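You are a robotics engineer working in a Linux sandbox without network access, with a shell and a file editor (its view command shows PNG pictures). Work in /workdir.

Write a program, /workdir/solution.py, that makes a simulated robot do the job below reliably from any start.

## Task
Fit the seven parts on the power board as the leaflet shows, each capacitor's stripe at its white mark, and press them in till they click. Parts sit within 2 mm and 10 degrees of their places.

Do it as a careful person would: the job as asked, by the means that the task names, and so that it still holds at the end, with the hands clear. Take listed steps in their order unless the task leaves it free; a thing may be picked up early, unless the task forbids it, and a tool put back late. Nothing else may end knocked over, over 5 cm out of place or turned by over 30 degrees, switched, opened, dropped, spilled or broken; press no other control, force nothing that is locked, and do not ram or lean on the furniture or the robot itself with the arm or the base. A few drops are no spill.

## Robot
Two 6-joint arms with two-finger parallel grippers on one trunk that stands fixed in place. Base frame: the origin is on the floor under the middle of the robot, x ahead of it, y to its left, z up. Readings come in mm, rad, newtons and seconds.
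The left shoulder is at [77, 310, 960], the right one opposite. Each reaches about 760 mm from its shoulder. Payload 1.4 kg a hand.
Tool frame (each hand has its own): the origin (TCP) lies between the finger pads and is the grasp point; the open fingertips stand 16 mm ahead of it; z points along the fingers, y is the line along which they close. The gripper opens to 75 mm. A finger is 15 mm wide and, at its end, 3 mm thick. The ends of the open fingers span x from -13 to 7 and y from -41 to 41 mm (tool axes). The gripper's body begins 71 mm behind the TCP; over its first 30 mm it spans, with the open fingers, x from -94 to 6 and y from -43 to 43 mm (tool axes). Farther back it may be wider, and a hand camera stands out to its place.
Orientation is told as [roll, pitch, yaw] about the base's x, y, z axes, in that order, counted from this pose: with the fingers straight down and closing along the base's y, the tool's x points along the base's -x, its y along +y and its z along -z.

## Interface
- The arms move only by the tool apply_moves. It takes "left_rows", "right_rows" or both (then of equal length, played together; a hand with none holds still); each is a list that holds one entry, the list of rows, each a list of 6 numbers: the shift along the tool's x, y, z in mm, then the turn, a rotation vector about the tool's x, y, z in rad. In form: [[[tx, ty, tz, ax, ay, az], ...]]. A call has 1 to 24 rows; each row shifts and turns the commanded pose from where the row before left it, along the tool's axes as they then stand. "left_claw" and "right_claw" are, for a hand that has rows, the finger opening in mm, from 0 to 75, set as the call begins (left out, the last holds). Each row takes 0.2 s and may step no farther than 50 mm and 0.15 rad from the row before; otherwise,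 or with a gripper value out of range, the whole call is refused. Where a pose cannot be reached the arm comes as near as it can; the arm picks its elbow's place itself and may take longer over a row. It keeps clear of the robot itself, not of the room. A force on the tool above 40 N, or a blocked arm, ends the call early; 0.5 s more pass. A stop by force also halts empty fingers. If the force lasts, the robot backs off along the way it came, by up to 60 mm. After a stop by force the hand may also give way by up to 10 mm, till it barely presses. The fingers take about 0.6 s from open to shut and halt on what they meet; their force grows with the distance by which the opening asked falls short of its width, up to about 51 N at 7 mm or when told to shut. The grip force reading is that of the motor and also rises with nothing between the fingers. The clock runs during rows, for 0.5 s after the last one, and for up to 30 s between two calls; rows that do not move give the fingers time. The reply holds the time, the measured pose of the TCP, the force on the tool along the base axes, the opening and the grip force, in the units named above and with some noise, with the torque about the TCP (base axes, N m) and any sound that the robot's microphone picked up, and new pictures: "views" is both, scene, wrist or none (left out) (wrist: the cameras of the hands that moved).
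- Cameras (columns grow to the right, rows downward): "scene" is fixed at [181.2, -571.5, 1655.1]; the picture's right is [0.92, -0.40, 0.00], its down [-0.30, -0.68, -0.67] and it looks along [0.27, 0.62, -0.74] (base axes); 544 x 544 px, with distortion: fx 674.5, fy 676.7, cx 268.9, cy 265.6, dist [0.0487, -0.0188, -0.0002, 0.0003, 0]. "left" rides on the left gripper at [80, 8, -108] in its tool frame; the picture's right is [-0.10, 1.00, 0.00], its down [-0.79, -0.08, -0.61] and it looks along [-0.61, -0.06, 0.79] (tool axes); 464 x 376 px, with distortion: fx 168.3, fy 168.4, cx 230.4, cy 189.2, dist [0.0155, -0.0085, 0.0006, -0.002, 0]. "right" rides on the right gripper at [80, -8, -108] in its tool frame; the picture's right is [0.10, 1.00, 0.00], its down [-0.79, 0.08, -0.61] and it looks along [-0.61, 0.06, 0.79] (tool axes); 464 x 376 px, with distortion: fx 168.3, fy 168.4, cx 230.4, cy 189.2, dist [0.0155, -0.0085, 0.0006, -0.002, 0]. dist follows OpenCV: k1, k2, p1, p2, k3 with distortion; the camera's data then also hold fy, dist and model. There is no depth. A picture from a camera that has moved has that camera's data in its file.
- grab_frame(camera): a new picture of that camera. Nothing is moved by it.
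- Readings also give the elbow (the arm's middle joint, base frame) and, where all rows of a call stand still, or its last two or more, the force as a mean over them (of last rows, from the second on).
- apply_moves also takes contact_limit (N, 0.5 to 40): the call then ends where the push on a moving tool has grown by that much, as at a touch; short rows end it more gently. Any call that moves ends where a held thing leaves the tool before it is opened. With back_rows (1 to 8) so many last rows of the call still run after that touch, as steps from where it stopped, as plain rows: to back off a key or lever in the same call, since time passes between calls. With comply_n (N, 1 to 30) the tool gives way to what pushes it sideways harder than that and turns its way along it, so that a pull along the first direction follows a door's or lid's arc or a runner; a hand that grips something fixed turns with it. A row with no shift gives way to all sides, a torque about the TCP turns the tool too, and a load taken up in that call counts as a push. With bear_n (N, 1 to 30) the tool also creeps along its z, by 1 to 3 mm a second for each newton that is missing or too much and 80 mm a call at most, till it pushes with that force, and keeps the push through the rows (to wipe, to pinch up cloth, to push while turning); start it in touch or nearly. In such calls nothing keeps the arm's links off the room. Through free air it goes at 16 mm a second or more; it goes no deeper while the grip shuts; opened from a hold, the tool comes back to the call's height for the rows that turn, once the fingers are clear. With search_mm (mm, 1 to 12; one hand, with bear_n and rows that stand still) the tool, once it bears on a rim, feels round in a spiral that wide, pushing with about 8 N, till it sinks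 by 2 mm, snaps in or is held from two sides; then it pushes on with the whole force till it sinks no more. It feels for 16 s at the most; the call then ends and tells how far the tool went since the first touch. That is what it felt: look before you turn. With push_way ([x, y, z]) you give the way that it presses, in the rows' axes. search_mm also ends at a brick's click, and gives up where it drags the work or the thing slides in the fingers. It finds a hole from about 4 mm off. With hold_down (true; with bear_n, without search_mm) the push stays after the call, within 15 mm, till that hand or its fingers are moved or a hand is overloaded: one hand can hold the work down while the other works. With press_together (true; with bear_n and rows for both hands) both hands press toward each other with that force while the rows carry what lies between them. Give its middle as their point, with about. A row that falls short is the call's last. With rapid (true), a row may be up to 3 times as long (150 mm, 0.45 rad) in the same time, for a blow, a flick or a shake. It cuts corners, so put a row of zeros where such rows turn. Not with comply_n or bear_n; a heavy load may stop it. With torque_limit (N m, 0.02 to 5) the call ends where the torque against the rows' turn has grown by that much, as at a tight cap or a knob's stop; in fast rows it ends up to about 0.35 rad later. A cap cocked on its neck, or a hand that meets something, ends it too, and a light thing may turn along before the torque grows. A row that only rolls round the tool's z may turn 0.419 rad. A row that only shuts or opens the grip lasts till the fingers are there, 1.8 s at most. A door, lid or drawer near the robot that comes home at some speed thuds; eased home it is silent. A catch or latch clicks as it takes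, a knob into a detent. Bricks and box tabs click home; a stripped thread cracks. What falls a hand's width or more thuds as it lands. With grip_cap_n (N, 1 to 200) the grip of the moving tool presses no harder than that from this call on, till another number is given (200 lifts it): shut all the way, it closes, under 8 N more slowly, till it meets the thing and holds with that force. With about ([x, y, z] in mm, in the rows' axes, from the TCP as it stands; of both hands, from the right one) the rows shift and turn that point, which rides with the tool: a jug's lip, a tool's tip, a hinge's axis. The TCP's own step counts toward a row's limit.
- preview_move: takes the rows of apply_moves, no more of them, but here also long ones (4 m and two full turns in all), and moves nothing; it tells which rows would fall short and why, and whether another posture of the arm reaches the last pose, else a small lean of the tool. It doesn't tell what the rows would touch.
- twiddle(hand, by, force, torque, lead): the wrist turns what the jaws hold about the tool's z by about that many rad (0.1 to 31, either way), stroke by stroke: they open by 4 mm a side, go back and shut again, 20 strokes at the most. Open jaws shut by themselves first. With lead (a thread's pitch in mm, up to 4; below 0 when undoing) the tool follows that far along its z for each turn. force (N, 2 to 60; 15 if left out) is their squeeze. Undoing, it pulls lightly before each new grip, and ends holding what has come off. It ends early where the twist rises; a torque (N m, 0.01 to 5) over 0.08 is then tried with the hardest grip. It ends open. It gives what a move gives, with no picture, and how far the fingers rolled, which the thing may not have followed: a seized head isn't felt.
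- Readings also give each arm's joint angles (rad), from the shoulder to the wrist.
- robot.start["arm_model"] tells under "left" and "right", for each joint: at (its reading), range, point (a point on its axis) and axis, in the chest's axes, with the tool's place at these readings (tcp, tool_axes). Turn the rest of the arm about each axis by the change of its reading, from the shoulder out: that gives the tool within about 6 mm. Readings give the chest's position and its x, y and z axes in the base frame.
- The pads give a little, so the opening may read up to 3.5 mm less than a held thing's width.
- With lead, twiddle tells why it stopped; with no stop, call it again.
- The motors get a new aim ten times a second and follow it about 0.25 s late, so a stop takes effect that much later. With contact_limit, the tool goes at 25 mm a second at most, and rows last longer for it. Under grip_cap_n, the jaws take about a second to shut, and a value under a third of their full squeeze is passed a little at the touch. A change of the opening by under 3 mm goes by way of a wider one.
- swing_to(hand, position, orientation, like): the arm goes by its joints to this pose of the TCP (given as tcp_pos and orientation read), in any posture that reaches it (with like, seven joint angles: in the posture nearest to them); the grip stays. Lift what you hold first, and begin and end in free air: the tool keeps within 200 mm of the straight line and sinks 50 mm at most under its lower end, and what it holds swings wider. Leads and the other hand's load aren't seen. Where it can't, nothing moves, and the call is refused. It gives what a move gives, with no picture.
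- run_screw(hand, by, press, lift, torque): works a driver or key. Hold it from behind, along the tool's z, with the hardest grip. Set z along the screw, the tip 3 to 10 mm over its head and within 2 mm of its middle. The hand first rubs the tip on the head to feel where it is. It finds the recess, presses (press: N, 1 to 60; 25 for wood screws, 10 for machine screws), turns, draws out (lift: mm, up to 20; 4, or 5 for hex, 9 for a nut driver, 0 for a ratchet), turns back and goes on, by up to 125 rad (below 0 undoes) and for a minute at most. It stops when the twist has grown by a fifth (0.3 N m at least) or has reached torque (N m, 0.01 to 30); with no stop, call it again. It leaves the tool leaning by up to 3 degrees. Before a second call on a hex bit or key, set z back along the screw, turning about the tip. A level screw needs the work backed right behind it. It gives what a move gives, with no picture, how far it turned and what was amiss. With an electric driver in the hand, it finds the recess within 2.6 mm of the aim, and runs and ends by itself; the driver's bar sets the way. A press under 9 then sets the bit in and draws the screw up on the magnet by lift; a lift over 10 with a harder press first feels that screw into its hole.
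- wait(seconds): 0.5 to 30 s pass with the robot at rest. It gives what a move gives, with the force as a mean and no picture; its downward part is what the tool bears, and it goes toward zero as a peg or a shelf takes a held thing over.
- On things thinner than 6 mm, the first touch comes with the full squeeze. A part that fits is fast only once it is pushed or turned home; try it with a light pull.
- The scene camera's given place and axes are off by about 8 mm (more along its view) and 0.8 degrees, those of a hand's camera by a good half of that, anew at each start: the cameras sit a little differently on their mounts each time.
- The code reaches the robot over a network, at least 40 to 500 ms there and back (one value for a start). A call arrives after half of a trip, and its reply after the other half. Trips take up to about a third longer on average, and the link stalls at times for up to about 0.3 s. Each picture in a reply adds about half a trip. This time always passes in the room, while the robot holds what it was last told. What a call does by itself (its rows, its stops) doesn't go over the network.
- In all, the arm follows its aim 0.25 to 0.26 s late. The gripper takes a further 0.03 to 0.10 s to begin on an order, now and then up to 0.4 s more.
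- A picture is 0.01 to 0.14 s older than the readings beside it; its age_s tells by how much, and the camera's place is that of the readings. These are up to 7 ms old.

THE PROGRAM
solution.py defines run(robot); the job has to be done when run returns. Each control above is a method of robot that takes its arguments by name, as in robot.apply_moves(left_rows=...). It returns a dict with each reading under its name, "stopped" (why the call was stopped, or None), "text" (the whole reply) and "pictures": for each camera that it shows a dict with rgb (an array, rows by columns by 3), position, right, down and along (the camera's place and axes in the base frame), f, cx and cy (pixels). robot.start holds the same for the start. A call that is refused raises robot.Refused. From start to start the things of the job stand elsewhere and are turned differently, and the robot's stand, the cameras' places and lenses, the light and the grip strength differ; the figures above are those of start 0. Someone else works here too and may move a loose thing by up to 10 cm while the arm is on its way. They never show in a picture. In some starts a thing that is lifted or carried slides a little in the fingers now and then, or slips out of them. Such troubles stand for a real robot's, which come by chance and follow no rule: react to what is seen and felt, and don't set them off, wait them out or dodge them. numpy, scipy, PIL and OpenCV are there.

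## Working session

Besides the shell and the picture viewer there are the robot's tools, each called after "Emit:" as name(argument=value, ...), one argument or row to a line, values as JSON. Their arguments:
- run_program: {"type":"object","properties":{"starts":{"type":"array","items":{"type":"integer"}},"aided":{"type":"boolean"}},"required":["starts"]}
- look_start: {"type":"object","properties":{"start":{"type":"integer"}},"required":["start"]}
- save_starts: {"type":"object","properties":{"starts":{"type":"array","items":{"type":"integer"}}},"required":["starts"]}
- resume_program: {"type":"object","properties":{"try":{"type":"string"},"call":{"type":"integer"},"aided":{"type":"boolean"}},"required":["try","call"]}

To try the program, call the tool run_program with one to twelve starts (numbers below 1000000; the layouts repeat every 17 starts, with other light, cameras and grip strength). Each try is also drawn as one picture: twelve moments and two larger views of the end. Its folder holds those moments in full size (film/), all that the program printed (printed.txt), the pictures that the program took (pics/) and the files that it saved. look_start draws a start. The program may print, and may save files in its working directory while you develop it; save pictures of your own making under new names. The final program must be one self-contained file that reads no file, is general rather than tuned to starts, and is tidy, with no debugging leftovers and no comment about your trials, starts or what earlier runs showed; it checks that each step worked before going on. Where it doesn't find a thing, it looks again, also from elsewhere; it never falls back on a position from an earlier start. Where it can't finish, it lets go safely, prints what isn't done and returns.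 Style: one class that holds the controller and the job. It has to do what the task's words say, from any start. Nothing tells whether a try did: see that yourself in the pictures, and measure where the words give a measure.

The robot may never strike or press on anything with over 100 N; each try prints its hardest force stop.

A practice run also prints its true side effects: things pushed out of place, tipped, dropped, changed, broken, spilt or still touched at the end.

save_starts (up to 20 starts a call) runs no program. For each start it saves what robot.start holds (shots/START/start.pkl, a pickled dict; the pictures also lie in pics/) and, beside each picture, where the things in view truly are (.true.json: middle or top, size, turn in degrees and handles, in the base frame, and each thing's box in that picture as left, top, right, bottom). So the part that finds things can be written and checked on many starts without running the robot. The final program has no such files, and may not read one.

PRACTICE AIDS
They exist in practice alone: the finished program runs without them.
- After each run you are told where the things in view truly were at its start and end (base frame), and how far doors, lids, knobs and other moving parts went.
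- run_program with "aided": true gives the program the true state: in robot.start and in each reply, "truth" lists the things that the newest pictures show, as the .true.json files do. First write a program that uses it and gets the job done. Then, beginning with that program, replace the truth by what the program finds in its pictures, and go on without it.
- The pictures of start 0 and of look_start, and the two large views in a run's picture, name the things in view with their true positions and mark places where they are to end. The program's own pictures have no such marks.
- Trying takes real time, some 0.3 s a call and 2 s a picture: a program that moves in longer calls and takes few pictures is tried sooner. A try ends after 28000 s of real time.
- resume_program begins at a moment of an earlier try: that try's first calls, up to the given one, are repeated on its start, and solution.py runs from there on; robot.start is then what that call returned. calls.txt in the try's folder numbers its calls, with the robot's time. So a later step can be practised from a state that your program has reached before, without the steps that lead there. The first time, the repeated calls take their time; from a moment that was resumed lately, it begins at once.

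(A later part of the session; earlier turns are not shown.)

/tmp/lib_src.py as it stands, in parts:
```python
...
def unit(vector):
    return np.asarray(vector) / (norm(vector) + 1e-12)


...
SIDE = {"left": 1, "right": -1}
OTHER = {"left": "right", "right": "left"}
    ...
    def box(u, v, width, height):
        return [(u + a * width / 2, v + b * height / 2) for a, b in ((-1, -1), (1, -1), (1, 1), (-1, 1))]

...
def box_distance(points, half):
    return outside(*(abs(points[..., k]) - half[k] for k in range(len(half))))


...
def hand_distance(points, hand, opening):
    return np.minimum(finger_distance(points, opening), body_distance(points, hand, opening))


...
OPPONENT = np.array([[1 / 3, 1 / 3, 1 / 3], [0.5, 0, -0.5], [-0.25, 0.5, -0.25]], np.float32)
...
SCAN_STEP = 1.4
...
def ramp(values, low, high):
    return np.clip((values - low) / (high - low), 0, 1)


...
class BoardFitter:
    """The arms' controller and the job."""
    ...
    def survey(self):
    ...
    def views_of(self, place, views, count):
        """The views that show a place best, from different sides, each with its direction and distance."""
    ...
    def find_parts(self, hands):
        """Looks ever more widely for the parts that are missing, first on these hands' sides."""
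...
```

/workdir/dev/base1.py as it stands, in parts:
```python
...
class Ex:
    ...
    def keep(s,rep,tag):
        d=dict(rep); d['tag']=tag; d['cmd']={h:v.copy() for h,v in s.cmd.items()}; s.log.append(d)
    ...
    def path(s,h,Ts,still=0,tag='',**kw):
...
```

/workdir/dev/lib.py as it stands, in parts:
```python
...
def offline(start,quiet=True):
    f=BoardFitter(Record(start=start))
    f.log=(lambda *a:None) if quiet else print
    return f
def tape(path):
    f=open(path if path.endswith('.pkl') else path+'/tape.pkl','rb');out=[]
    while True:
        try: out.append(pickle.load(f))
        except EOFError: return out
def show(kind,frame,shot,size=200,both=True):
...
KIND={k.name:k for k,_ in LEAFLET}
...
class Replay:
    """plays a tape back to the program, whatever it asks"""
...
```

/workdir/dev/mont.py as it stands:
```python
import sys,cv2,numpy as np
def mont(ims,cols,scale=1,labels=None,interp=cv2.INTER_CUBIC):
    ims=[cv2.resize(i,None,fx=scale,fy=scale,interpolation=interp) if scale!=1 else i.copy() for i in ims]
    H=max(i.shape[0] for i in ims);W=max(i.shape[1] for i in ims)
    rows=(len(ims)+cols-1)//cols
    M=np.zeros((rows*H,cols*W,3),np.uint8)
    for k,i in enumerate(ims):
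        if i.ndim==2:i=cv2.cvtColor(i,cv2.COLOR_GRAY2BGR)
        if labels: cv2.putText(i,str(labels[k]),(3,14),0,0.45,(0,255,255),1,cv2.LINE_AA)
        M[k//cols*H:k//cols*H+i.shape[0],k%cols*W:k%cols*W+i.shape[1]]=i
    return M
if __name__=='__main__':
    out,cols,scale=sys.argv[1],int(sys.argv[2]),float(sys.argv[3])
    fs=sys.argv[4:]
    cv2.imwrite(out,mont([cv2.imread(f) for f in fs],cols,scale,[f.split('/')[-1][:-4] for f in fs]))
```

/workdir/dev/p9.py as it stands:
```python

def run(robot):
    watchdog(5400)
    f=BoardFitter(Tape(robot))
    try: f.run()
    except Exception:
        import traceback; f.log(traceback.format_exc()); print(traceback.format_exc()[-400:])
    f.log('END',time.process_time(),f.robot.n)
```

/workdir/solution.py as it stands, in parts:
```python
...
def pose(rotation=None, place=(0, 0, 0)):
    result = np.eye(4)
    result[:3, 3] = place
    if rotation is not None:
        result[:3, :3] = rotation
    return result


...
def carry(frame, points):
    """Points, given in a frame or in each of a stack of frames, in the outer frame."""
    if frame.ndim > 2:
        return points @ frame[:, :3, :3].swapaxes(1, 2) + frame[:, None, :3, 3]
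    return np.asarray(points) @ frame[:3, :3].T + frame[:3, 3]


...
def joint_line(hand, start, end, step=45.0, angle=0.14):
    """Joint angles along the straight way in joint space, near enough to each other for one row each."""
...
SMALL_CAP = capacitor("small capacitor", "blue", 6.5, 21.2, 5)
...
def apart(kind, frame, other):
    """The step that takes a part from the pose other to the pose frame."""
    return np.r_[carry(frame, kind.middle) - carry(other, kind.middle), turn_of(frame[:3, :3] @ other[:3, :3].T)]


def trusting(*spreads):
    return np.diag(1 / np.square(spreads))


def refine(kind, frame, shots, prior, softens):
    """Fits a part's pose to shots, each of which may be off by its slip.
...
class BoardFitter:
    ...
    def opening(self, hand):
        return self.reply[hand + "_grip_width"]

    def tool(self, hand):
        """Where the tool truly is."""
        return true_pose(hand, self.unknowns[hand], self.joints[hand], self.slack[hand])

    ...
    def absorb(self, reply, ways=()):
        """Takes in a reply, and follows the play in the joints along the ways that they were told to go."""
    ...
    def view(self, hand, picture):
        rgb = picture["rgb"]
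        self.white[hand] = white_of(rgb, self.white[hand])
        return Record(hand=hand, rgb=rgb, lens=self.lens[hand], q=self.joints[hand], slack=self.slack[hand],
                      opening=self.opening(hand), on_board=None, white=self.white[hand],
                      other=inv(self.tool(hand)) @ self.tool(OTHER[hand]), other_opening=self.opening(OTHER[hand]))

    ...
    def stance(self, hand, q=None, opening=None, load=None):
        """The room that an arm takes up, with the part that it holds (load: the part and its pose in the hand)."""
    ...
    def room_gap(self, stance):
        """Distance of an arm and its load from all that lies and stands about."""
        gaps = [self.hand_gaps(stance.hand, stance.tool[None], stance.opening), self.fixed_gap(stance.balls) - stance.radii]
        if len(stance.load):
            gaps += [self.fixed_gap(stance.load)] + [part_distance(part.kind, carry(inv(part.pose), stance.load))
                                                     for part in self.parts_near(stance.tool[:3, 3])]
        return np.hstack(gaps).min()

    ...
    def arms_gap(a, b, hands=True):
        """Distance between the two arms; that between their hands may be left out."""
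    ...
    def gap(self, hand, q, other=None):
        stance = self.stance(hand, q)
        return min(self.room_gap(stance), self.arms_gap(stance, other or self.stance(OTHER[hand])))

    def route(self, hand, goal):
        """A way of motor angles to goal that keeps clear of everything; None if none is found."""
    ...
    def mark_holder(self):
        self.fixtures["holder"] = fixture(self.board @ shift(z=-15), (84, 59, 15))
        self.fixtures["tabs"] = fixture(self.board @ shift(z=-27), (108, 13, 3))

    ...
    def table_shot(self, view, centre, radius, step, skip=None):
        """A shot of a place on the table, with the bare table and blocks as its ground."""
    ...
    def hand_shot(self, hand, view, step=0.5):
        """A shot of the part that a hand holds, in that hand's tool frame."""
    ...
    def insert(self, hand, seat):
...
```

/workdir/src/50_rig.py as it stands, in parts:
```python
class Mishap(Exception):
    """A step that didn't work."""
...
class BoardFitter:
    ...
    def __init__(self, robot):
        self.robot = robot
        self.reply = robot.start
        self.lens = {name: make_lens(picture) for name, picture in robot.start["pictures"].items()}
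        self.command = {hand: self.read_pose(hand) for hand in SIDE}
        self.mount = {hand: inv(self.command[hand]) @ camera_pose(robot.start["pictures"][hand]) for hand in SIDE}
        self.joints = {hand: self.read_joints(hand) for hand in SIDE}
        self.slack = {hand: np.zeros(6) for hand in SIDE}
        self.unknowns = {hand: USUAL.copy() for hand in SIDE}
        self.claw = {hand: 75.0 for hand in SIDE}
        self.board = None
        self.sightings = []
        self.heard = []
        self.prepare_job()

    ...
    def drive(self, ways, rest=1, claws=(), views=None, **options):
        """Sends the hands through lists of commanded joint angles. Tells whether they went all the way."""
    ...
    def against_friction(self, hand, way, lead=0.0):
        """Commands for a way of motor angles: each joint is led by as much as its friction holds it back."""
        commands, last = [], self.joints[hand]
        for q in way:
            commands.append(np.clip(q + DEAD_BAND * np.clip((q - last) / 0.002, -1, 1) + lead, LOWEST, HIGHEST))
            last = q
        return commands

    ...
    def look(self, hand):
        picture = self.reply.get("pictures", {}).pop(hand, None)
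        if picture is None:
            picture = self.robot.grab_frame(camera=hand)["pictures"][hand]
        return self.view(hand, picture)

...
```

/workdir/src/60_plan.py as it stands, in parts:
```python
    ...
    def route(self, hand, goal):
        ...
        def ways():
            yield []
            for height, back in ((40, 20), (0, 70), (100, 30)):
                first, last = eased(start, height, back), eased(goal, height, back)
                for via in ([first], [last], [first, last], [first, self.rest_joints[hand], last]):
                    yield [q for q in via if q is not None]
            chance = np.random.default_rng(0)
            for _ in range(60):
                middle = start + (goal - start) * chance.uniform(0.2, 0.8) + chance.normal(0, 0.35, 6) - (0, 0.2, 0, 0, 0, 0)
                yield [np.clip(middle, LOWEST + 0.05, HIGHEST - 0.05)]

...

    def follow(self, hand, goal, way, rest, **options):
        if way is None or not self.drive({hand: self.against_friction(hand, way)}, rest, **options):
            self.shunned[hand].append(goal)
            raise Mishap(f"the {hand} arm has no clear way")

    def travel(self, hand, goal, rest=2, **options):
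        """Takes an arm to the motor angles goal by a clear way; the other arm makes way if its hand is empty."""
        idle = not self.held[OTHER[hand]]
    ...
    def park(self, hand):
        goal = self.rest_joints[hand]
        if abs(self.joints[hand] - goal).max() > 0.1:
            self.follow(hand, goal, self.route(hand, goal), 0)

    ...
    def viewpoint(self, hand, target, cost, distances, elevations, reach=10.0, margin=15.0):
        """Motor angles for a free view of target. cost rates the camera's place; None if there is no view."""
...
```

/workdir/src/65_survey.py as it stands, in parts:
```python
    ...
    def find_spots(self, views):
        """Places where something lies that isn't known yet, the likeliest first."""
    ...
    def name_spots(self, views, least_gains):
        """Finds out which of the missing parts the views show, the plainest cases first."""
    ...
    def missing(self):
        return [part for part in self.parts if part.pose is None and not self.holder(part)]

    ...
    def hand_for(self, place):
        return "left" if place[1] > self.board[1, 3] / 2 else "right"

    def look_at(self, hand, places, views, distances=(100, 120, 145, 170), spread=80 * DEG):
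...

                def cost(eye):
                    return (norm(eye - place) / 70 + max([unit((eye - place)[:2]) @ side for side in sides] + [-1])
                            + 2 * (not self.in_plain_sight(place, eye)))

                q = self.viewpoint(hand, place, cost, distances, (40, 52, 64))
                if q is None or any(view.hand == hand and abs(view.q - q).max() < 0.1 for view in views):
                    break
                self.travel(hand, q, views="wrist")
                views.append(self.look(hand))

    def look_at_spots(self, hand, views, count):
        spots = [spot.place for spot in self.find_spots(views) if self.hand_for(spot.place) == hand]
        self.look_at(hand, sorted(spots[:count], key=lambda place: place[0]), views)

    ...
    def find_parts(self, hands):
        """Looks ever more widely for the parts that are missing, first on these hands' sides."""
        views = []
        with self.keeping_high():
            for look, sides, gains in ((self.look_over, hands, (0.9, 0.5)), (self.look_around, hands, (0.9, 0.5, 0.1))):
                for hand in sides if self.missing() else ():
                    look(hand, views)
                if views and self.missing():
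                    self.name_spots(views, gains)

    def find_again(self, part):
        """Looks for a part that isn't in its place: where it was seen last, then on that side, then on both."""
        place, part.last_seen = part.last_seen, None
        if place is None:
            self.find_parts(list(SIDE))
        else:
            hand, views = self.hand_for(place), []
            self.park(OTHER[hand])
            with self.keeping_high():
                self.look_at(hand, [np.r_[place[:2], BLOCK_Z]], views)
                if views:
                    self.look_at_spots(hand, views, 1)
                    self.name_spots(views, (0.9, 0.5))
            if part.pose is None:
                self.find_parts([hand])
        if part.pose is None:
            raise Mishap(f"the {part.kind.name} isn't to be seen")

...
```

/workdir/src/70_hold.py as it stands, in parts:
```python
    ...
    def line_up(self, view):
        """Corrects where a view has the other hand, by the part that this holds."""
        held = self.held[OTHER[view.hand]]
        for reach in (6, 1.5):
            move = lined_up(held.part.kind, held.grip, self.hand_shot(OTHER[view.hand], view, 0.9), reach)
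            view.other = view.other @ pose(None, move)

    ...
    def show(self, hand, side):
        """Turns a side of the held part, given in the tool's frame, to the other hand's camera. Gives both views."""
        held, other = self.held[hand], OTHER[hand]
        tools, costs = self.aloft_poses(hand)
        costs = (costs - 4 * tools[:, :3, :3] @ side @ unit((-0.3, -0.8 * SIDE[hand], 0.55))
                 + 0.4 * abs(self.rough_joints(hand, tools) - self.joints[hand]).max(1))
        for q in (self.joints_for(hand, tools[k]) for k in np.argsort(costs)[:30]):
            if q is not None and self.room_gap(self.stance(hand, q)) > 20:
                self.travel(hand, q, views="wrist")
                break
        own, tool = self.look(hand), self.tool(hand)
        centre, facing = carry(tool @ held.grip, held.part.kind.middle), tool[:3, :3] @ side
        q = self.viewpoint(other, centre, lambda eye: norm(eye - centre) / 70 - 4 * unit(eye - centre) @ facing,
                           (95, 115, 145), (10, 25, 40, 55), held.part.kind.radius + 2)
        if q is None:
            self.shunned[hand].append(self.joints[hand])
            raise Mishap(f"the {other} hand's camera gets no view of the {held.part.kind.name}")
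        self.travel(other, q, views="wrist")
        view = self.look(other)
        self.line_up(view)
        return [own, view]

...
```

```bash
cd /workdir && cat >> dev/lib.py <<'E'
def keeps(d):
    f=open(d+'/keep.pkl','rb');out=[]
    while True:
        try: out.append(pickle.load(f))
        except EOFError: return out
def restore(d):
    f=offline(pickle.load(open(d+'/tape.pkl','rb'))[4]);return f
def kshots(f,k):
    """shots of a kept moment: what, clock, unknowns, board, hand, views, before, after, kind"""
    what,clock,f.unknowns,f.board,hand,views,before,after,name=k[:9];kind=KIND[name]
    for v in views: v.lens=f.lens[v.hand]
    if what=='confirm':
        f.mark_holder();return kind,[f.table_shot(v,carry(before,kind.middle),kind.radius+9,.65) for v in views]
    f.held[hand]=Record(part=Record(kind=kind),grip=before);S=[f.hand_shot(hand,v) for v in views];f.held[hand]=None
    return kind,S
def ktiles(f,k,size=170,full=False):
    kind,S=kshots(f,k);out=[]
    for s in S:
        fr=k[7]
        if s.slip>1 and k[0]=='inspect':
            r=refine(kind,fr,[s],lambda F:(apart(kind,F,fr),trusting(*[.02]*3,*[.001]*3)),(1,.5,0));fr=pose(None,r.slips[0])@fr
        t=show(kind,fr,s,size);raw=cv2.resize((255*np.clip(s.rgb,0,1)[...,::-1]**.7).astype(np.uint8),(size,size),interpolation=cv2.INTER_CUBIC)
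        cv2.putText(t[0],'%s %d'%(k[0][:4],k[1]),(2,12),0,.45,(0,255,255));out+=[raw,t[0]]+([cv2.resize(s.view.rgb[...,::-1],(size,size))] if full else [])
    return out
def grid(tiles,n,path='/tmp/a.png'):
    z=np.zeros_like(tiles[0]);tiles=tiles+[z]*(-len(tiles)%n)
    cv2.imwrite(path,np.vstack([np.hstack(tiles[i:i+n]) for i in range(0,len(tiles),n)]))
E
cat > /tmp/a.py <<'E'
import sys;sys.path.insert(0,'/workdir/dev')
from lib import *
import solution
d='/tmp/f/start9';f=restore(d);t=[]
for k in keeps(d):
    if 300<k[1]<350: t+=ktiles(f,k,230,True)
grid(t,6)
E
OMP_NUM_THREADS=1 timeout 100 python3 /tmp/a.py
```

```text
(no output)
```

View /tmp/a.png

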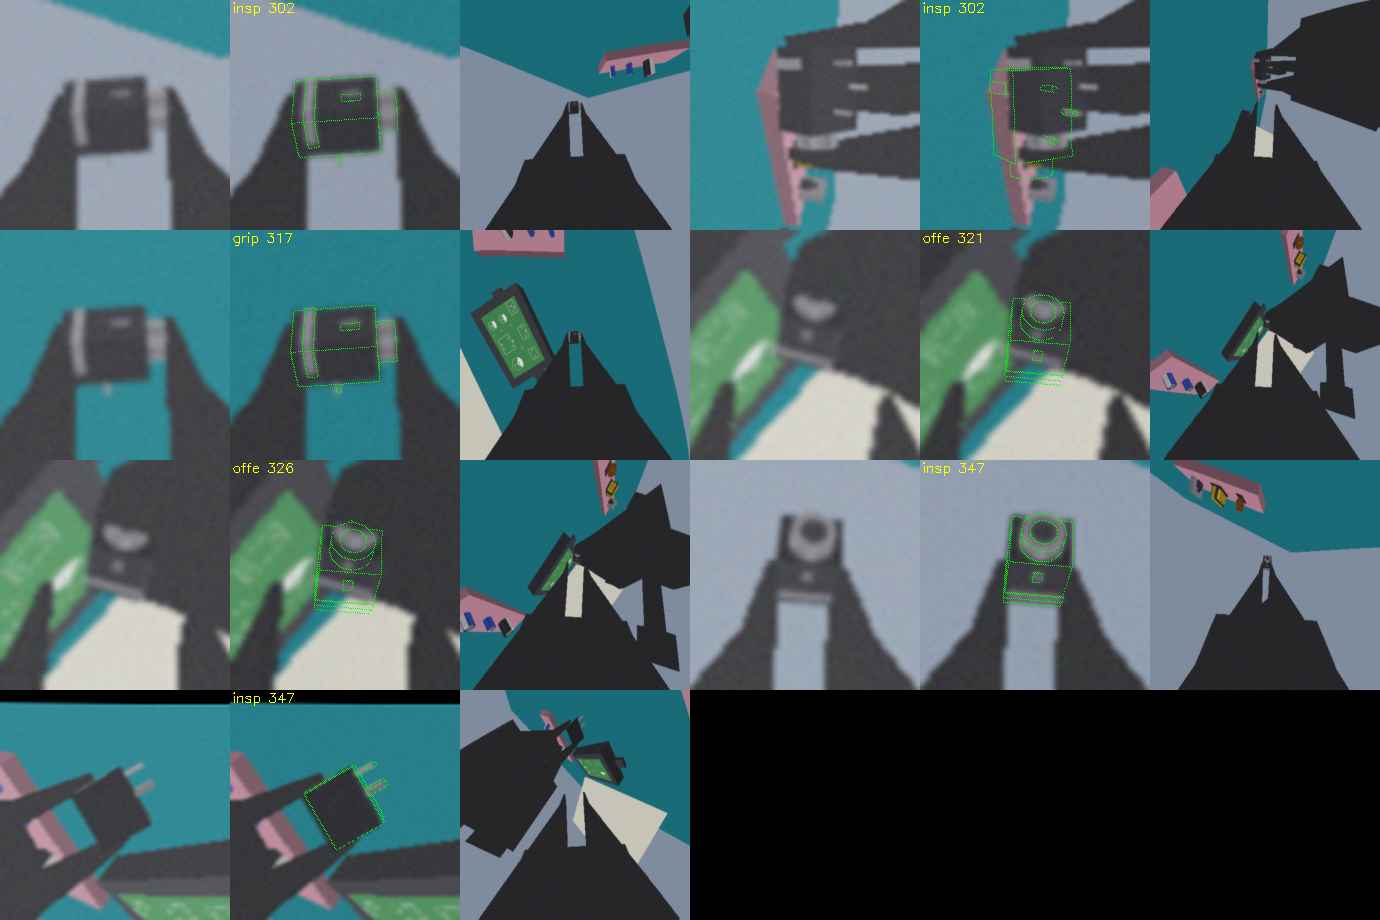

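```bash
cd /workdir && cat > /tmp/a.py <<'E'
import sys;sys.path.insert(0,'/workdir/dev')
from lib import *
import solution
d='/tmp/f/start15';T=tape(d);f=offline(T[0][4]);K=[k for k in keeps(d) if k[0]=='inspect' and 380<k[1]<385][0]
r=[x for x in T if x[4]['clock']<=K[1]][-1][4]
f.absorb(r);f.unknowns,f.board=K[2:4];f.mark_holder()
f.held['right']=Record(part=Record(kind=SMALL_CAP),grip=K[7],width=13);f.claw['left']=f.opening('left')
print(f.joints,f.tool('left'),f.tool('right'))
o=f.stance('right')
print(f.gap('left',f.joints['left']),f.gap('left',f.rest_joints['left']),f.arms_gap(f.stance('left',f.rest_joints['left']),o),f.route('left',f.rest_joints['left']) is None)
for q in joint_line('left',f.joints['left'],f.rest_joints['left'],20,.12): s=f.stance('left',q);print(round(f.room_gap(s)),round(f.arms_gap(s,o)),end=' | ')
E
OMP_NUM_THREADS=1 timeout 100 python3 /tmp/a.py; awk '$1>=345 && $1<=384' /tmp/f/start15/out.txt | cut -c1-200 | head -12
```

```text
{'left': array([-1.09,  0.33,  2.15,  0.04, -0.09, -0.72]), 'right': array([0.51, 0.71, 1.5 , 1.  , 0.76, 0.43])} [[  0.32   0.93   0.19 256.16]
 [  0.81  -0.16  -0.57 -67.36]
 [ -0.5    0.33  -0.8  842.44]
 [  0.     0.     0.     1.  ]] [[ -0.66  -0.64  -0.39 326.72]
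 [ -0.72   0.39   0.58 -25.73]
 [ -0.21   0.66  -0.72 865.95]
 [  0.     0.     0.     1.  ]]
23.420281547093396 1.143130028408848 337.25455268897053 True
39 24 | 53 9 | 64 -1 | 75 -1 | 84 5 | 90 13 | 95 16 | 100 20 | 103 25 | 107 39 | 106 51 | 100 61 | 94 70 | 88 78 | 81 89 | 73 102 | 66 116 | 58 131 | 50 147 | 42 163 | 34 179 | 25 300 | 17 313 | 9 325 | 1 337 | 345 ===== small capacitor 237.93
345 PICK small capacitor right 13.68 pass 13.00 21.27 [ 0.22 -0.45 -0.86]
361 confirm small capacitor [-0.08  0.07 -0.18  0.05 -0.18  0.04] miss 0.04 0.02 635 -4920.48 [0] [-1.22  0.55  0.7   0.25 -0.41  0.03]
362   approach right [-0.08  0.01  0.03 -0.   -0.03 -0.  ] [ 0. -0.  0. -0. -0. -0.] [ 0.5 -0.2 -0.3]
362 confirm small capacitor [ 0.    0.01  0.27  0.03  0.05 -0.01] miss 0.03 0.02 731 -5917.21 [0] [-1.22  0.56  0.97  0.29 -0.35  0.02]
365   approach right [ 0.04  0.01 -0.01 -0.    0.02 -0.  ] [-0.  0. -0.  0.  0. -0.] [ 0.5 -0.2 -0.3]
367 closing right 12.10 13.00
368 closed right 12.10 13.00 0.10 [ 0.5 -0.2 -0.3]
383 inspect small capacitor [-0.05  0.06  0.02 -0.2   0.15 -0.17] sd [0.48 0.16 0.84 1.14 0.7  0.75] miss 0.02 1642 [-1975, -1656, -779, -1406, -1313, -1199, -1259] [0] [ 0.13  0.13 -0.05] [-0.98  0.5
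383 PLAN small capacitor right 7.03 ('pass', np.float64(13.0), np.float64(29.580254037844384), array([1.53])) 21.2954901550979
383 !!! the left arm has no clear way
383 PLAN small capacitor right 7.03 ('pass', np.float64(13.0), np.float64(29.580254037844384), array([1.53])) 21.2954901550979
```

```bash
cd /workdir && cat > /tmp/a.py <<'E'
import sys;sys.path.insert(0,'/workdir/dev')
from lib import *
class Stop(Exception): pass
f=BoardFitter(Replay('/tmp/f/start5'));f.log=lambda *a:None
def ns(views,g): f.V=views;raise Stop
f.name_spots=ns
try: f.survey();f.find_parts(list(SIDE))
except Stop: pass
V=f.V;p=np.array([300,208,772.]);vs=f.views_of(p,V,4);print([(round(d),np.round(w,1)) for _,w,d in vs])
t=[]
for v,_,_ in vs:
    s=f.table_shot(v,p,38,SCAN_STEP);back=inv(OPPONENT).T
    t+=[cv2.resize((255*np.clip(a@back,0,1)[...,::-1]).astype(np.uint8)*s.usable[...,None],(240,240)) for a in (s.image,s.ground)]+[cv2.resize(v.rgb[...,::-1],(240,240))]
grid(t,6)
E
OMP_NUM_THREADS=1 timeout 200 python3 /tmp/a.py
```

```text
[(223, array([0.7, 0.6, 0.4])), (435, array([ 0.1, -0.9,  0.4])), (290, array([0.7, 0.6, 0.3])), (442, array([ 0.4, -0.9,  0.2]))]
```

View /tmp/a.png

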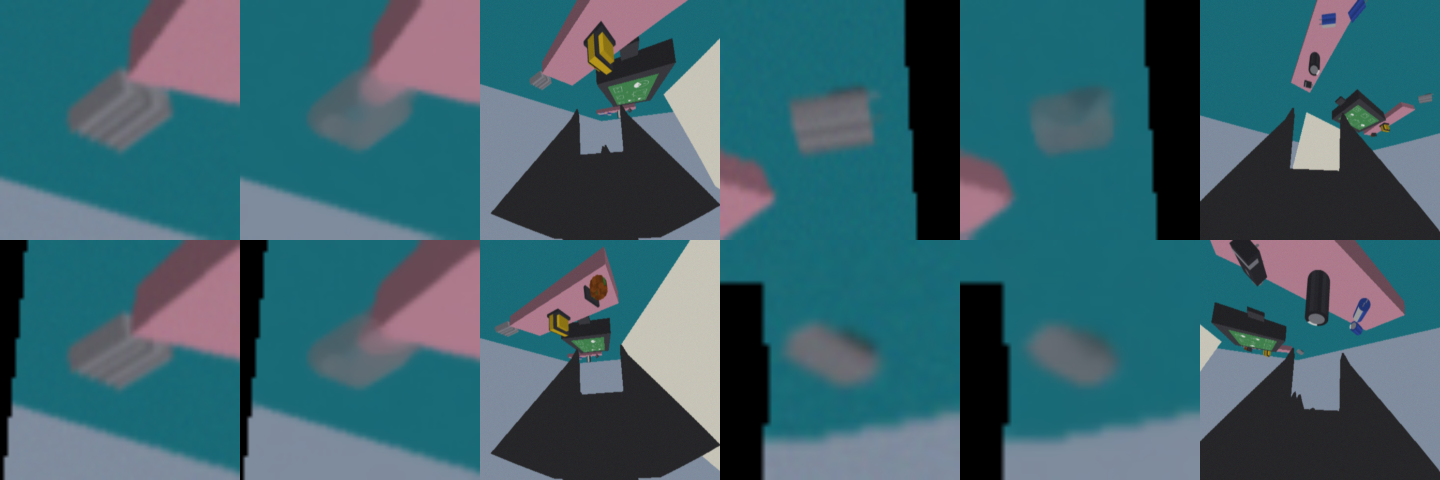

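```bash
cd /workdir && python3 - <<'E'
import re
def sub(f,a,b):
    s=open(f).read();assert s.count(a)==1,(f,a,s.count(a));open(f,'w').write(s.replace(a,b))
sub('src/65_survey.py','''            for look, sides, gains in ((self.look_over, hands, (0.9, 0.5)), (self.look_around, hands, (0.9, 0.5, 0.1))):
                for hand in sides if self.missing() else ():
                    look(hand, views)
                if views and self.missing():
                    self.name_spots(views, gains)
''','''            for look, gains in ((self.look_over, (0.9, 0.5)), (self.look_at_spots, (0.9, 0.5)), (self.look_around, (0.9, 0.5, 0.1))):
                known = len(views)
                for hand in hands if self.missing() else ():
                    look(hand, views)
                if len(views) > known:
                    self.name_spots(views, gains)
''')
sub('src/65_survey.py','''    def look_at_spots(self, hand, views, count):
        spots = [spot.place for spot in self.find_spots(views) if self.hand_for(spot.place) == hand]
''','''    def look_at_spots(self, hand, views, count=3):
        spots = [spot.place for spot in (self.find_spots(views) if views else ()) if self.hand_for(spot.place) == hand]
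        if spots:
            self.park(OTHER[hand])
''')
sub('src/65_survey.py','''                if views:
                    self.look_at_spots(hand, views, 1)
                    self.name_spots(views, (0.9, 0.5))
''','''                self.look_at_spots(hand, views, 1)
                if views:
                    self.name_spots(views, (0.9, 0.5))
''')
sub('src/60_plan.py','''            chance = np.random.default_rng(0)
''','''            yield self.trail[hand]
            yield self.trail[hand] + [self.rest_joints[hand]]
            chance = np.random.default_rng(0)
''')
sub('src/60_plan.py','''    def follow(self, hand, goal, way, rest, **options):
        if way is None or not self.drive({hand: self.against_friction(hand, way)}, rest, **options):
            self.shunned[hand].append(goal)
            raise Mishap(f"the {hand} arm has no clear way")
''','''    def follow(self, hand, goal, way, rest, **options):
        start = self.joints[hand]
        if way is None or not self.drive({hand: self.against_friction(hand, way)}, rest, **options):
            self.shunned[hand].append(goal)
            raise Mishap(f"the {hand} arm has no clear way")
        self.trail[hand] = way[-2::-1] + [start]
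''')
sub('src/50_rig.py','''        self.board = None
''','''        self.trail = {hand: [] for hand in SIDE}
        self.board = None
''')
sub('src/70_hold.py','''        q = self.viewpoint(other, centre, lambda eye: norm(eye - centre) / 70 - 4 * unit(eye - centre) @ facing,
                           (95, 115, 145), (10, 25, 40, 55), held.part.kind.radius + 2)
''','''
        def cost(eye):
            way, radius = unit(eye - centre), held.part.kind.radius
            behind = centre - way * np.arange(radius + 12, 300, 8)[:, None]
            near_hand = hand_distance(carry(inv(tool), behind), hand, held.width) - radius
            near_fixture = min(box_distance(carry(box.back, behind), box.half).min() for box in self.fixtures.values())
            return (norm(eye - centre) / 70 - 4 * way @ facing + 1.5 * ramp(-near_hand.min(), -5, radius)
                    + 0.5 * ramp(-near_fixture, -40, 0))

        q = self.viewpoint(other, centre, cost, (95, 115, 145), (10, 25, 40, 55), held.part.kind.radius + 2)
''')
sub('src/70_hold.py','''        self.line_up(view)
        return [own, view]''','''        self.park(other)
        self.line_up(view)
        return [own, view]''')
E
python3 dev/build.py dev dev/p9.py; (OMP_NUM_THREADS=1 timeout 560 python3 dev/sim.py 5 > /tmp/oa.txt 2>&1 & OMP_NUM_THREADS=1 timeout 560 python3 dev/sim.py 15 > /tmp/ob.txt 2>&1; wait); cat /tmp/oa.txt /tmp/ob.txt | cut -c1-700; for s in 5 15; do echo == $s; grep -E "PICK|PLAN|!!|Error" /tmp/f/start$s/out.txt | cut -c1-150; done
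```

```text
2520 lines
Setback: the ring choke doesn't go into its holes.
Setback: the small capacitor's stripe isn't to be seen.
Setback: the small capacitor's stripe isn't to be seen.
Setback: the small capacitor's stripe isn't to be seen.
Setback: the small capacitor's stripe isn't to be seen.
Setback: the small capacitor's stripe isn't to be seen.
Setback: the small capacitor's stripe isn't to be seen.
Setback: the small capacitor's stripe isn't to be seen.
Setback: the small capacitor's stripe isn't to be seen.
Setback: the small capacitor's stripe isn't to be seen.
Setback: the heat sink doesn't go into its holes.
Setback: the right hand can't lay its part down.
Not fitted: small capacitor, heat sink, large capacitor.
5 433 calls 172 pics clock 1571 cpu 264 snapped 4 [(343, 'DROP', 'barrel jack', 4, [241.0, 56.0, 775.0]), (518, 'HIT', 'right barrel jack', np.float64(-11.4)), (518, 'HIT', 'right table', np.float64(-35.0)), (518, 'HIT', 'right holder', np.float64(-12.1)), (534, 'HIT', 'right barrel jack', np.float64(-11.3)), (534, 'HIT', 'right table', np.float64(-35.3)), (534, 'HIT', 'right holder', np.float64(-12.7)), (542, 'HIT', 'right barrel jack', np.float64(-11.7)), (542, 'HIT', 'right table', np.float64(-37.2)), (542, 'HIT', 'right holder', np.float64(-14.1)), (562, 'HIT', 'right barrel jack', np.float64(-12.0)), (562, 'HIT', 'right table', np.float64(-35.4))]
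All seven parts have clicked in.
15 205 calls 80 pics clock 685 cpu 118 snapped 7 [(301, 'HIT', 'left holder', np.float64(-2.4)), (573, 'HIT', 'left transformer', np.float64(-1.7)), (628, 'HIT', 'left holder', np.float64(-0.9)), (678, 'HIT', 'right transformer', np.float64(-0.9))]
== 5
285 PICK barrel jack right 13.57 lay 22.00 38.18 [ 0.17  0.03 -0.99]
327 PLAN barrel jack right 11.50 lay 37.11116384030414
368 PICK barrel jack left 7.48 seat 13.00 34.30 [-0.12 -0.56 -0.82]
410 PLAN barrel jack left 2.12 seat 46.61353244223129
429 PICK ring choke left 9.15 pass 21.40 21.64 [ 0.11  0.09 -0.99]
463 PLAN ring choke left 5.62 ('pass', np.float64(10.0), np.float64(59.845887450304566), array([1.43])) 23.69510363035007
499 PLAN ring choke right 2.30 seat 55.55064215097735
609 !!! the ring choke doesn't go into its holes
620 PLAN ring choke right 5.14 seat 54.594263534113125
638 PICK small capacitor right 11.99 pass 13.00 21.50 [ 0.49 -0.08 -0.87]
670 PLAN small capacitor right 8.51 ('pass', np.float64(13.0), np.float64(17.892237766442214), array([3.39])) 22.07213046989733
706 PLAN small capacitor left 2.98 seat 17.682584658367894
724 PICK small capacitor right 9.75 pass 13.00 22.24 [-0.  0. -1.]
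806 !!! the small capacitor's stripe isn't to be seen
868 !!! the small capacitor's stripe isn't to be seen
931 !!! the small capacitor's stripe isn't to be seen
995 !!! the small capacitor's stripe isn't to be seen
1061 !!! the small capacitor's stripe isn't to be seen
1127 !!! the small capacitor's stripe isn't to be seen
1192 !!! the small capacitor's stripe isn't to be seen
1259 !!! the small capacitor's stripe isn't to be seen
1325 !!! the small capacitor's stripe isn't to be seen
1340 PICK transformer left 1.81 seat 30.00 124.22 [ 0.23  0.09 -0.97]
1372 PLAN transformer left 0.99 seat 118.60012328637279
1392 PICK heat sink left 7.78 pass 24.00 61.21 [-0.31  0.03 -0.95]
1421 PLAN heat sink left 6.75 ('pass', np.float64(24.0), np.float64(31.087588717187145), array([1.88])) 82.22143493084428
1458 PLAN heat sink right 2.81 seat 26.2674756923644
1566 !!! the heat sink doesn't go into its holes
1566 !!! the right hand can't lay its part down
== 15
168 PICK barrel jack right 11.17 pass 13.00 35.77 [ 0.46  0.15 -0.88]
245 PLAN barrel jack right 8.62 ('pass', np.float64(22.0), np.float64(22.63179676972449), array([1.94])) 48.57618799857181
285 PLAN barrel jack left 3.67 seat 22.25614056026894
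305 PICK ring choke left 2.06 seat 10.00 117.96 [ 0.    0.01 -1.  ]
333 PLAN ring choke left 1.25 seat 119.14395229405635
355 PICK small capacitor right 13.68 pass 13.00 21.27 [ 0.22 -0.45 -0.86]
412 PLAN small capacitor right 7.06 ('pass', np.float64(13.0), np.float64(29.580254037844384), array([1.57])) 21.404366127407982
453 PLAN small capacitor left 2.69 seat 29.32391220935181
472 PICK small capacitor right 4.11 seat 13.00 42.98 [ 0.36  0.34 -0.87]
502 PLAN small capacitor right 2.20 seat 43.296814522389944
521 PICK transformer left 2.56 seat 30.00 116.62 [ 0.42  0.27 -0.87]
557 PLAN transformer left 1.35 seat 119.5572707452617
576 PICK heat sink left 5.10 seat 24.00 70.32 [ 0.11 -0.68 -0.72]
612 PLAN heat sink left 2.61 seat 72.20881637915048
632 PICK large capacitor right 4.81 seat 22.00 67.57 [ 0.7  -0.03 -0.71]
662 PLAN large capacitor right 2.81 seat 64.44950752007125
```

```bash
cd /workdir && awk '($1>=495 && $1<=545) || ($1>=605 && $1<=640)|| ($1>=724 && $1<=870)|| ($1>=1455 && $1<=1490)' /tmp/f/start5/out.txt | grep -v approach| cut -c1-290; cat > /tmp/a.py <<'E'
import sys;sys.path.insert(0,'/workdir/dev')
from lib import *
import solution
d='/tmp/f/start5';f=restore(d);t=[]
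for k in keeps(d):
    if 495<k[1]<520 or 750<k[1]<810 or 1455<k[1]<1475: t+=ktiles(f,k,160,True)
grid(t,9)
E
OMP_NUM_THREADS=1 timeout 100 python3 /tmp/a.py
```

```text
499 inspect ring choke [-0.07  0.19  0.09 -0.05  0.26  0.4 ] sd [0.36 0.13 0.61 0.36 0.56 0.36] miss 0.02 2136 [-3641, -1865] [0] [ 0.18 -0.44 -0.26] [ 0.74  0.71  0.98 -0.04  0.06  0.03]
499 PLAN ring choke right 2.30 seat 55.55064215097735
505 sight right (np.float32(0.9975529), array([ 0.01,  0.09,  0.04, -0.  , -0.  , -0.  ]))
505 grip right ring choke [ 0.13  0.11 -0.19 -0.31 -0.1   0.15] miss 0.12 735 -677.22 [0.5  0.41 0.97 0.05 0.41 0.13]
505 CYCLE ring choke 0 [-0.  0. -0.]
507   above [-0.58 -0.65  7.98 -0.02  0.   -0.06] [-0. -0.  0. -0.  0. -0.] [0. 0. 0. 0. 0. 0.]
511   pressed [-2.18 -0.49  1.64  0.21  0.67 -0.57] [0.2 0.4 0. ] []
511 CYCLE ring choke 1 [-0.16 -0.02 -0.  ]
513   above [-0.49 -0.78  8.44 -0.04 -0.03 -0.08] [ 0. -0.  0. -0. -0.  0.] [-0. -0.  0. -0.  0. -0.]
518   pressed [-5.3   3.48 -2.85  0.9   1.3   1.47] [0.2 0.4 0. ] []
519 CYCLE ring choke 2 [ 0.33 -0.22  0.  ]
521   above [-2.33 -2.68  7.87 -0.03  0.06 -0.37] [ 0. -0. -0.  0. -0.  0.] [-0. -0.  0. -0. -0. -0.]
526   pressed [-2.09 -3.53  4.35 -0.38  0.63  0.59] [0.2 0.4 0. ] []
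527 sight right (np.float32(0.9978265), array([-0.12, -0.1 , -0.3 ,  0.  , -0.  ,  0.  ]))
527 grip right ring choke [ 0.21 -0.15 -0.08 -0.04  0.08  0.  ] miss 0.10 727 -690.81 [ 0.56  0.73  0.97 -0.11  0.1   0.08]
527 CYCLE ring choke 3 [ 0.94 -0.03  0.  ]
529   above [-1.76 -2.39  8.55 -0.02 -0.07 -0.23] [-0.  0. -0.  0.  0.  0.] [ 0. -0.  0. -0. -0. -0.]
534   pressed [-3.84  6.   -2.64  1.3   1.09  1.55] [0.2 0.4 0. ] []
535 CYCLE ring choke 4 [1.19 0.96 0.  ]
537   above [-1.11 -1.33  7.87 -0.04  0.06 -0.19] [ 0. -0.  0. -0. -0.  0.] [ 0. -0. -0.  0. -0. -0.]
542   pressed [-4.43  3.44 -3.66  1.26  1.04 -0.88] [0.2 0.4 0. ] []
543 CYCLE ring choke 5 [ 0.43 -0.87  0.  ]
605   pressed [-4.92  0.86 -3.28  0.91  0.94 -0.96] [0.2 0.4 0. ] []
609 !!! the ring choke doesn't go into its holes
620 inspect ring choke [-0.2   0.18  0.16  0.1   0.01 -0.03] sd [0.47 0.14 0.8  0.36 0.58 0.36] miss 0.02 2155 [-3664, -3659, -3663, -1854, -1604] [0] [ 0.24 -0.52 -0.16] [ 0.67  0.6   0.98 -0.15  0.05 -0.  ]
620 PLAN ring choke right 5.14 seat 54.594263534113125
627 sight right (np.float32(0.997537), array([ 0.08,  0.09,  0.15, -0.  ,  0.  , -0.  ]))
627 grip right ring choke [ 0.07  0.11 -0.17 -0.42 -0.07  0.17] miss 0.12 734 -680.38 [ 0.61  0.35  1.01 -0.09  0.47  0.2 ]
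627 CYCLE ring choke 0 [0. 0. 0.]
629   above [-0.5  -0.51  7.98  0.02  0.   -0.09] [ 0.  0. -0.  0. -0.  0.] [0. 0. 0. 0. 0. 0.]
633 ~~ ['heard: snap']
633   pressed [-2.97 -0.01 -1.26  0.3   0.96 -0.52] [0.2 0.4 0. ] ['snap']
636 released 28.00 ['snap']
638 ===== small capacitor 151.27
638 PICK small capacitor right 11.99 pass 13.00 21.50 [ 0.49 -0.08 -0.87]
724 ===== small capacitor 165.09
724 PICK small capacitor right 9.75 pass 13.00 22.24 [-0.  0. -1.]
731 confirm small capacitor [ 0.21 -0.2  -0.52 -0.17  0.04 -0.01] miss 0.04 0.02 656 -4495.71 [0] [ 1.    0.38  0.4  -0.2   0.14  0.06]
733 confirm small capacitor [-0.01 -0.02  0.08 -0.01 -0.09 -0.05] miss 0.03 0.02 774 -5623.85 [0] [ 0.98  0.36  0.48 -0.22  0.04  0.01]
737 closing right 12.10 13.00
739 closed right 12.10 13.00 0.00 [0.2 0.4 0. ]
757 inspect small capacitor [-0.03  0.33  0.02 -0.09 -0.14  0.23] sd [0.42 0.16 0.71 1.52 1.1  0.47] miss 0.03 1017 [-1095, -790, -550, -656, -675, -630, -382] [0] [-0.27 -0.24 -0.24] [ 1.05  1.    0.91  0.06 -0.31  0.01]
776 inspect small capacitor [ 0.22 -0.01 -0.24 -0.05  0.45 -0.07] sd [0.44 0.18 0.73 1.68 0.67 0.48] miss 0.02 1638 [-1799, -1418, -934, -1126, -1304, -1309, -1054] [0] [-0.16  0.06  0.26] [0.89 0.67 0.73 0.02 0.05 0.26]
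787 inspect small capacitor [ 0.03 -0.01 -0.1   0.   -0.17  0.15] sd [0.44 0.15 0.73 0.82 0.5  0.36] miss 0.01 1861 [-2398, -1735, -1682, -1650, -1657, -1594, -1087] [0] [ 0.26 -0.09 -0.26] [ 0.82  0.57  0.79 -0.02 -0.    0.06]
806 inspect small capacitor [ 0.07 -0.01 -0.14 -0.19 -0.2  -0.14] sd [0.44 0.17 0.73 1.43 0.67 0.46] miss 0.02 1700 [-1706, -1324, -755, -1098, -1193, -1136, -958] [0] [ 0.13 -0.36 -0.27] [ 0.76  0.52  0.91 -0.05 -0.3  -0.01]
806 !!! the small capacitor's stripe isn't to be seen
820 inspect small capacitor [-0.07 -0.04  0.16  0.52  0.06  0.18] sd [0.43 0.16 0.69 1.52 1.32 0.47] miss 0.04 1021 [-1163, -846, -595, -734, -752, -714, -464] [0] [ 0.3  -0.06 -0.39] [ 0.82  0.7   0.95 -0.11 -0.26 -0.28]
838 inspect small capacitor [-0.01  0.06  0.05 -0.21  0.24 -0.12] sd [0.44 0.18 0.74 1.6  0.66 0.48] miss 0.02 1645 [-1786, -1412, -941, -1123, -1319, -1309, -1069] [0] [ 0.32 -0.26 -0.39] [ 0.88  0.66  0.76 -0.13  0.04  0.19]
849 inspect small capacitor [ 0.06 -0.02 -0.15 -0.16 -0.14  0.05] sd [0.44 0.15 0.73 0.81 0.49 0.36] miss 0.02 1867 [-2411, -1732, -1682, -1655, -1664, -1602, -1085] [0] [ 0.34 -0.03 -0.28] [ 0.78  0.55  0.86 -0.04 -0.07  0.05]
868 inspect small capacitor [ 0.07 -0.03 -0.15 -0.05 -0.27 -0.04] sd [0.44 0.17 0.73 1.44 0.68 0.46] miss 0.02 1686 [-1697, -1313, -762, -1098, -1187, -1132, -956] [0] [ 0.03 -0.57 -0.25] [ 0.69  0.48  0.99 -0.19 -0.26 -0.08]
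868 !!! the small capacitor's stripe isn't to be seen
1458 inspect heat sink [-0.19  0.13  0.42 -0.03  0.28  0.31] sd [0.43 0.16 0.73 0.35 0.79 0.48] miss 0.01 4833 [-5947, -4761, -5272, -4573] [0] [-1.3  -0.57  0.34] [ 0.8  -1.33  0.99  0.06 -0.02  0.09]
1458 PLAN heat sink right 2.81 seat 26.2674756923644
1468 sight right (np.float32(0.99435914), array([-0.01,  0.02,  0.01, -0.  ,  0.  ,  0.  ]))
1468 grip right heat sink [ 0.1   0.01 -0.42 -0.12  0.29 -0.  ] miss 0.05 1415 -1361.30 [-1.4   0.43  2.32  0.1   0.22  0.13]
1468 CYCLE heat sink 0 [ 0.  0. -0.]
1470   above [ 0.06 -0.01  7.99 -0.   -0.03  0.03] [ 0.  0. -0.  0. -0. -1.] [0. 0. 0. 0. 0. 0.]
1475   pressed [ 1.53 -4.87 -0.81 -1.   -0.6  -0.55] [0.2 0.4 0. ] []
1476 CYCLE heat sink 1 [0.04 0.07 0.  ]
1478   above [-1.58 -1.66  7.72 -0.08  0.09  0.11] [ 0. -0.  0. -0.  0.  0.] [ 0.  0. -0.  0. -0. -0.]
1483   pressed [-1.27 -7.05 -1.52 -1.13 -0.3   1.29] [0.2 0.4 0. ] []
1484 CYCLE heat sink 2 [ 0.01 -0.08  0.  ]
1486   above [-2.51 -2.68  7.72 -0.08  0.05  0.33] [ 0.  0. -0.  0.  0.  0.] [ 0. -0.  0. -0.  0. -0.]
```

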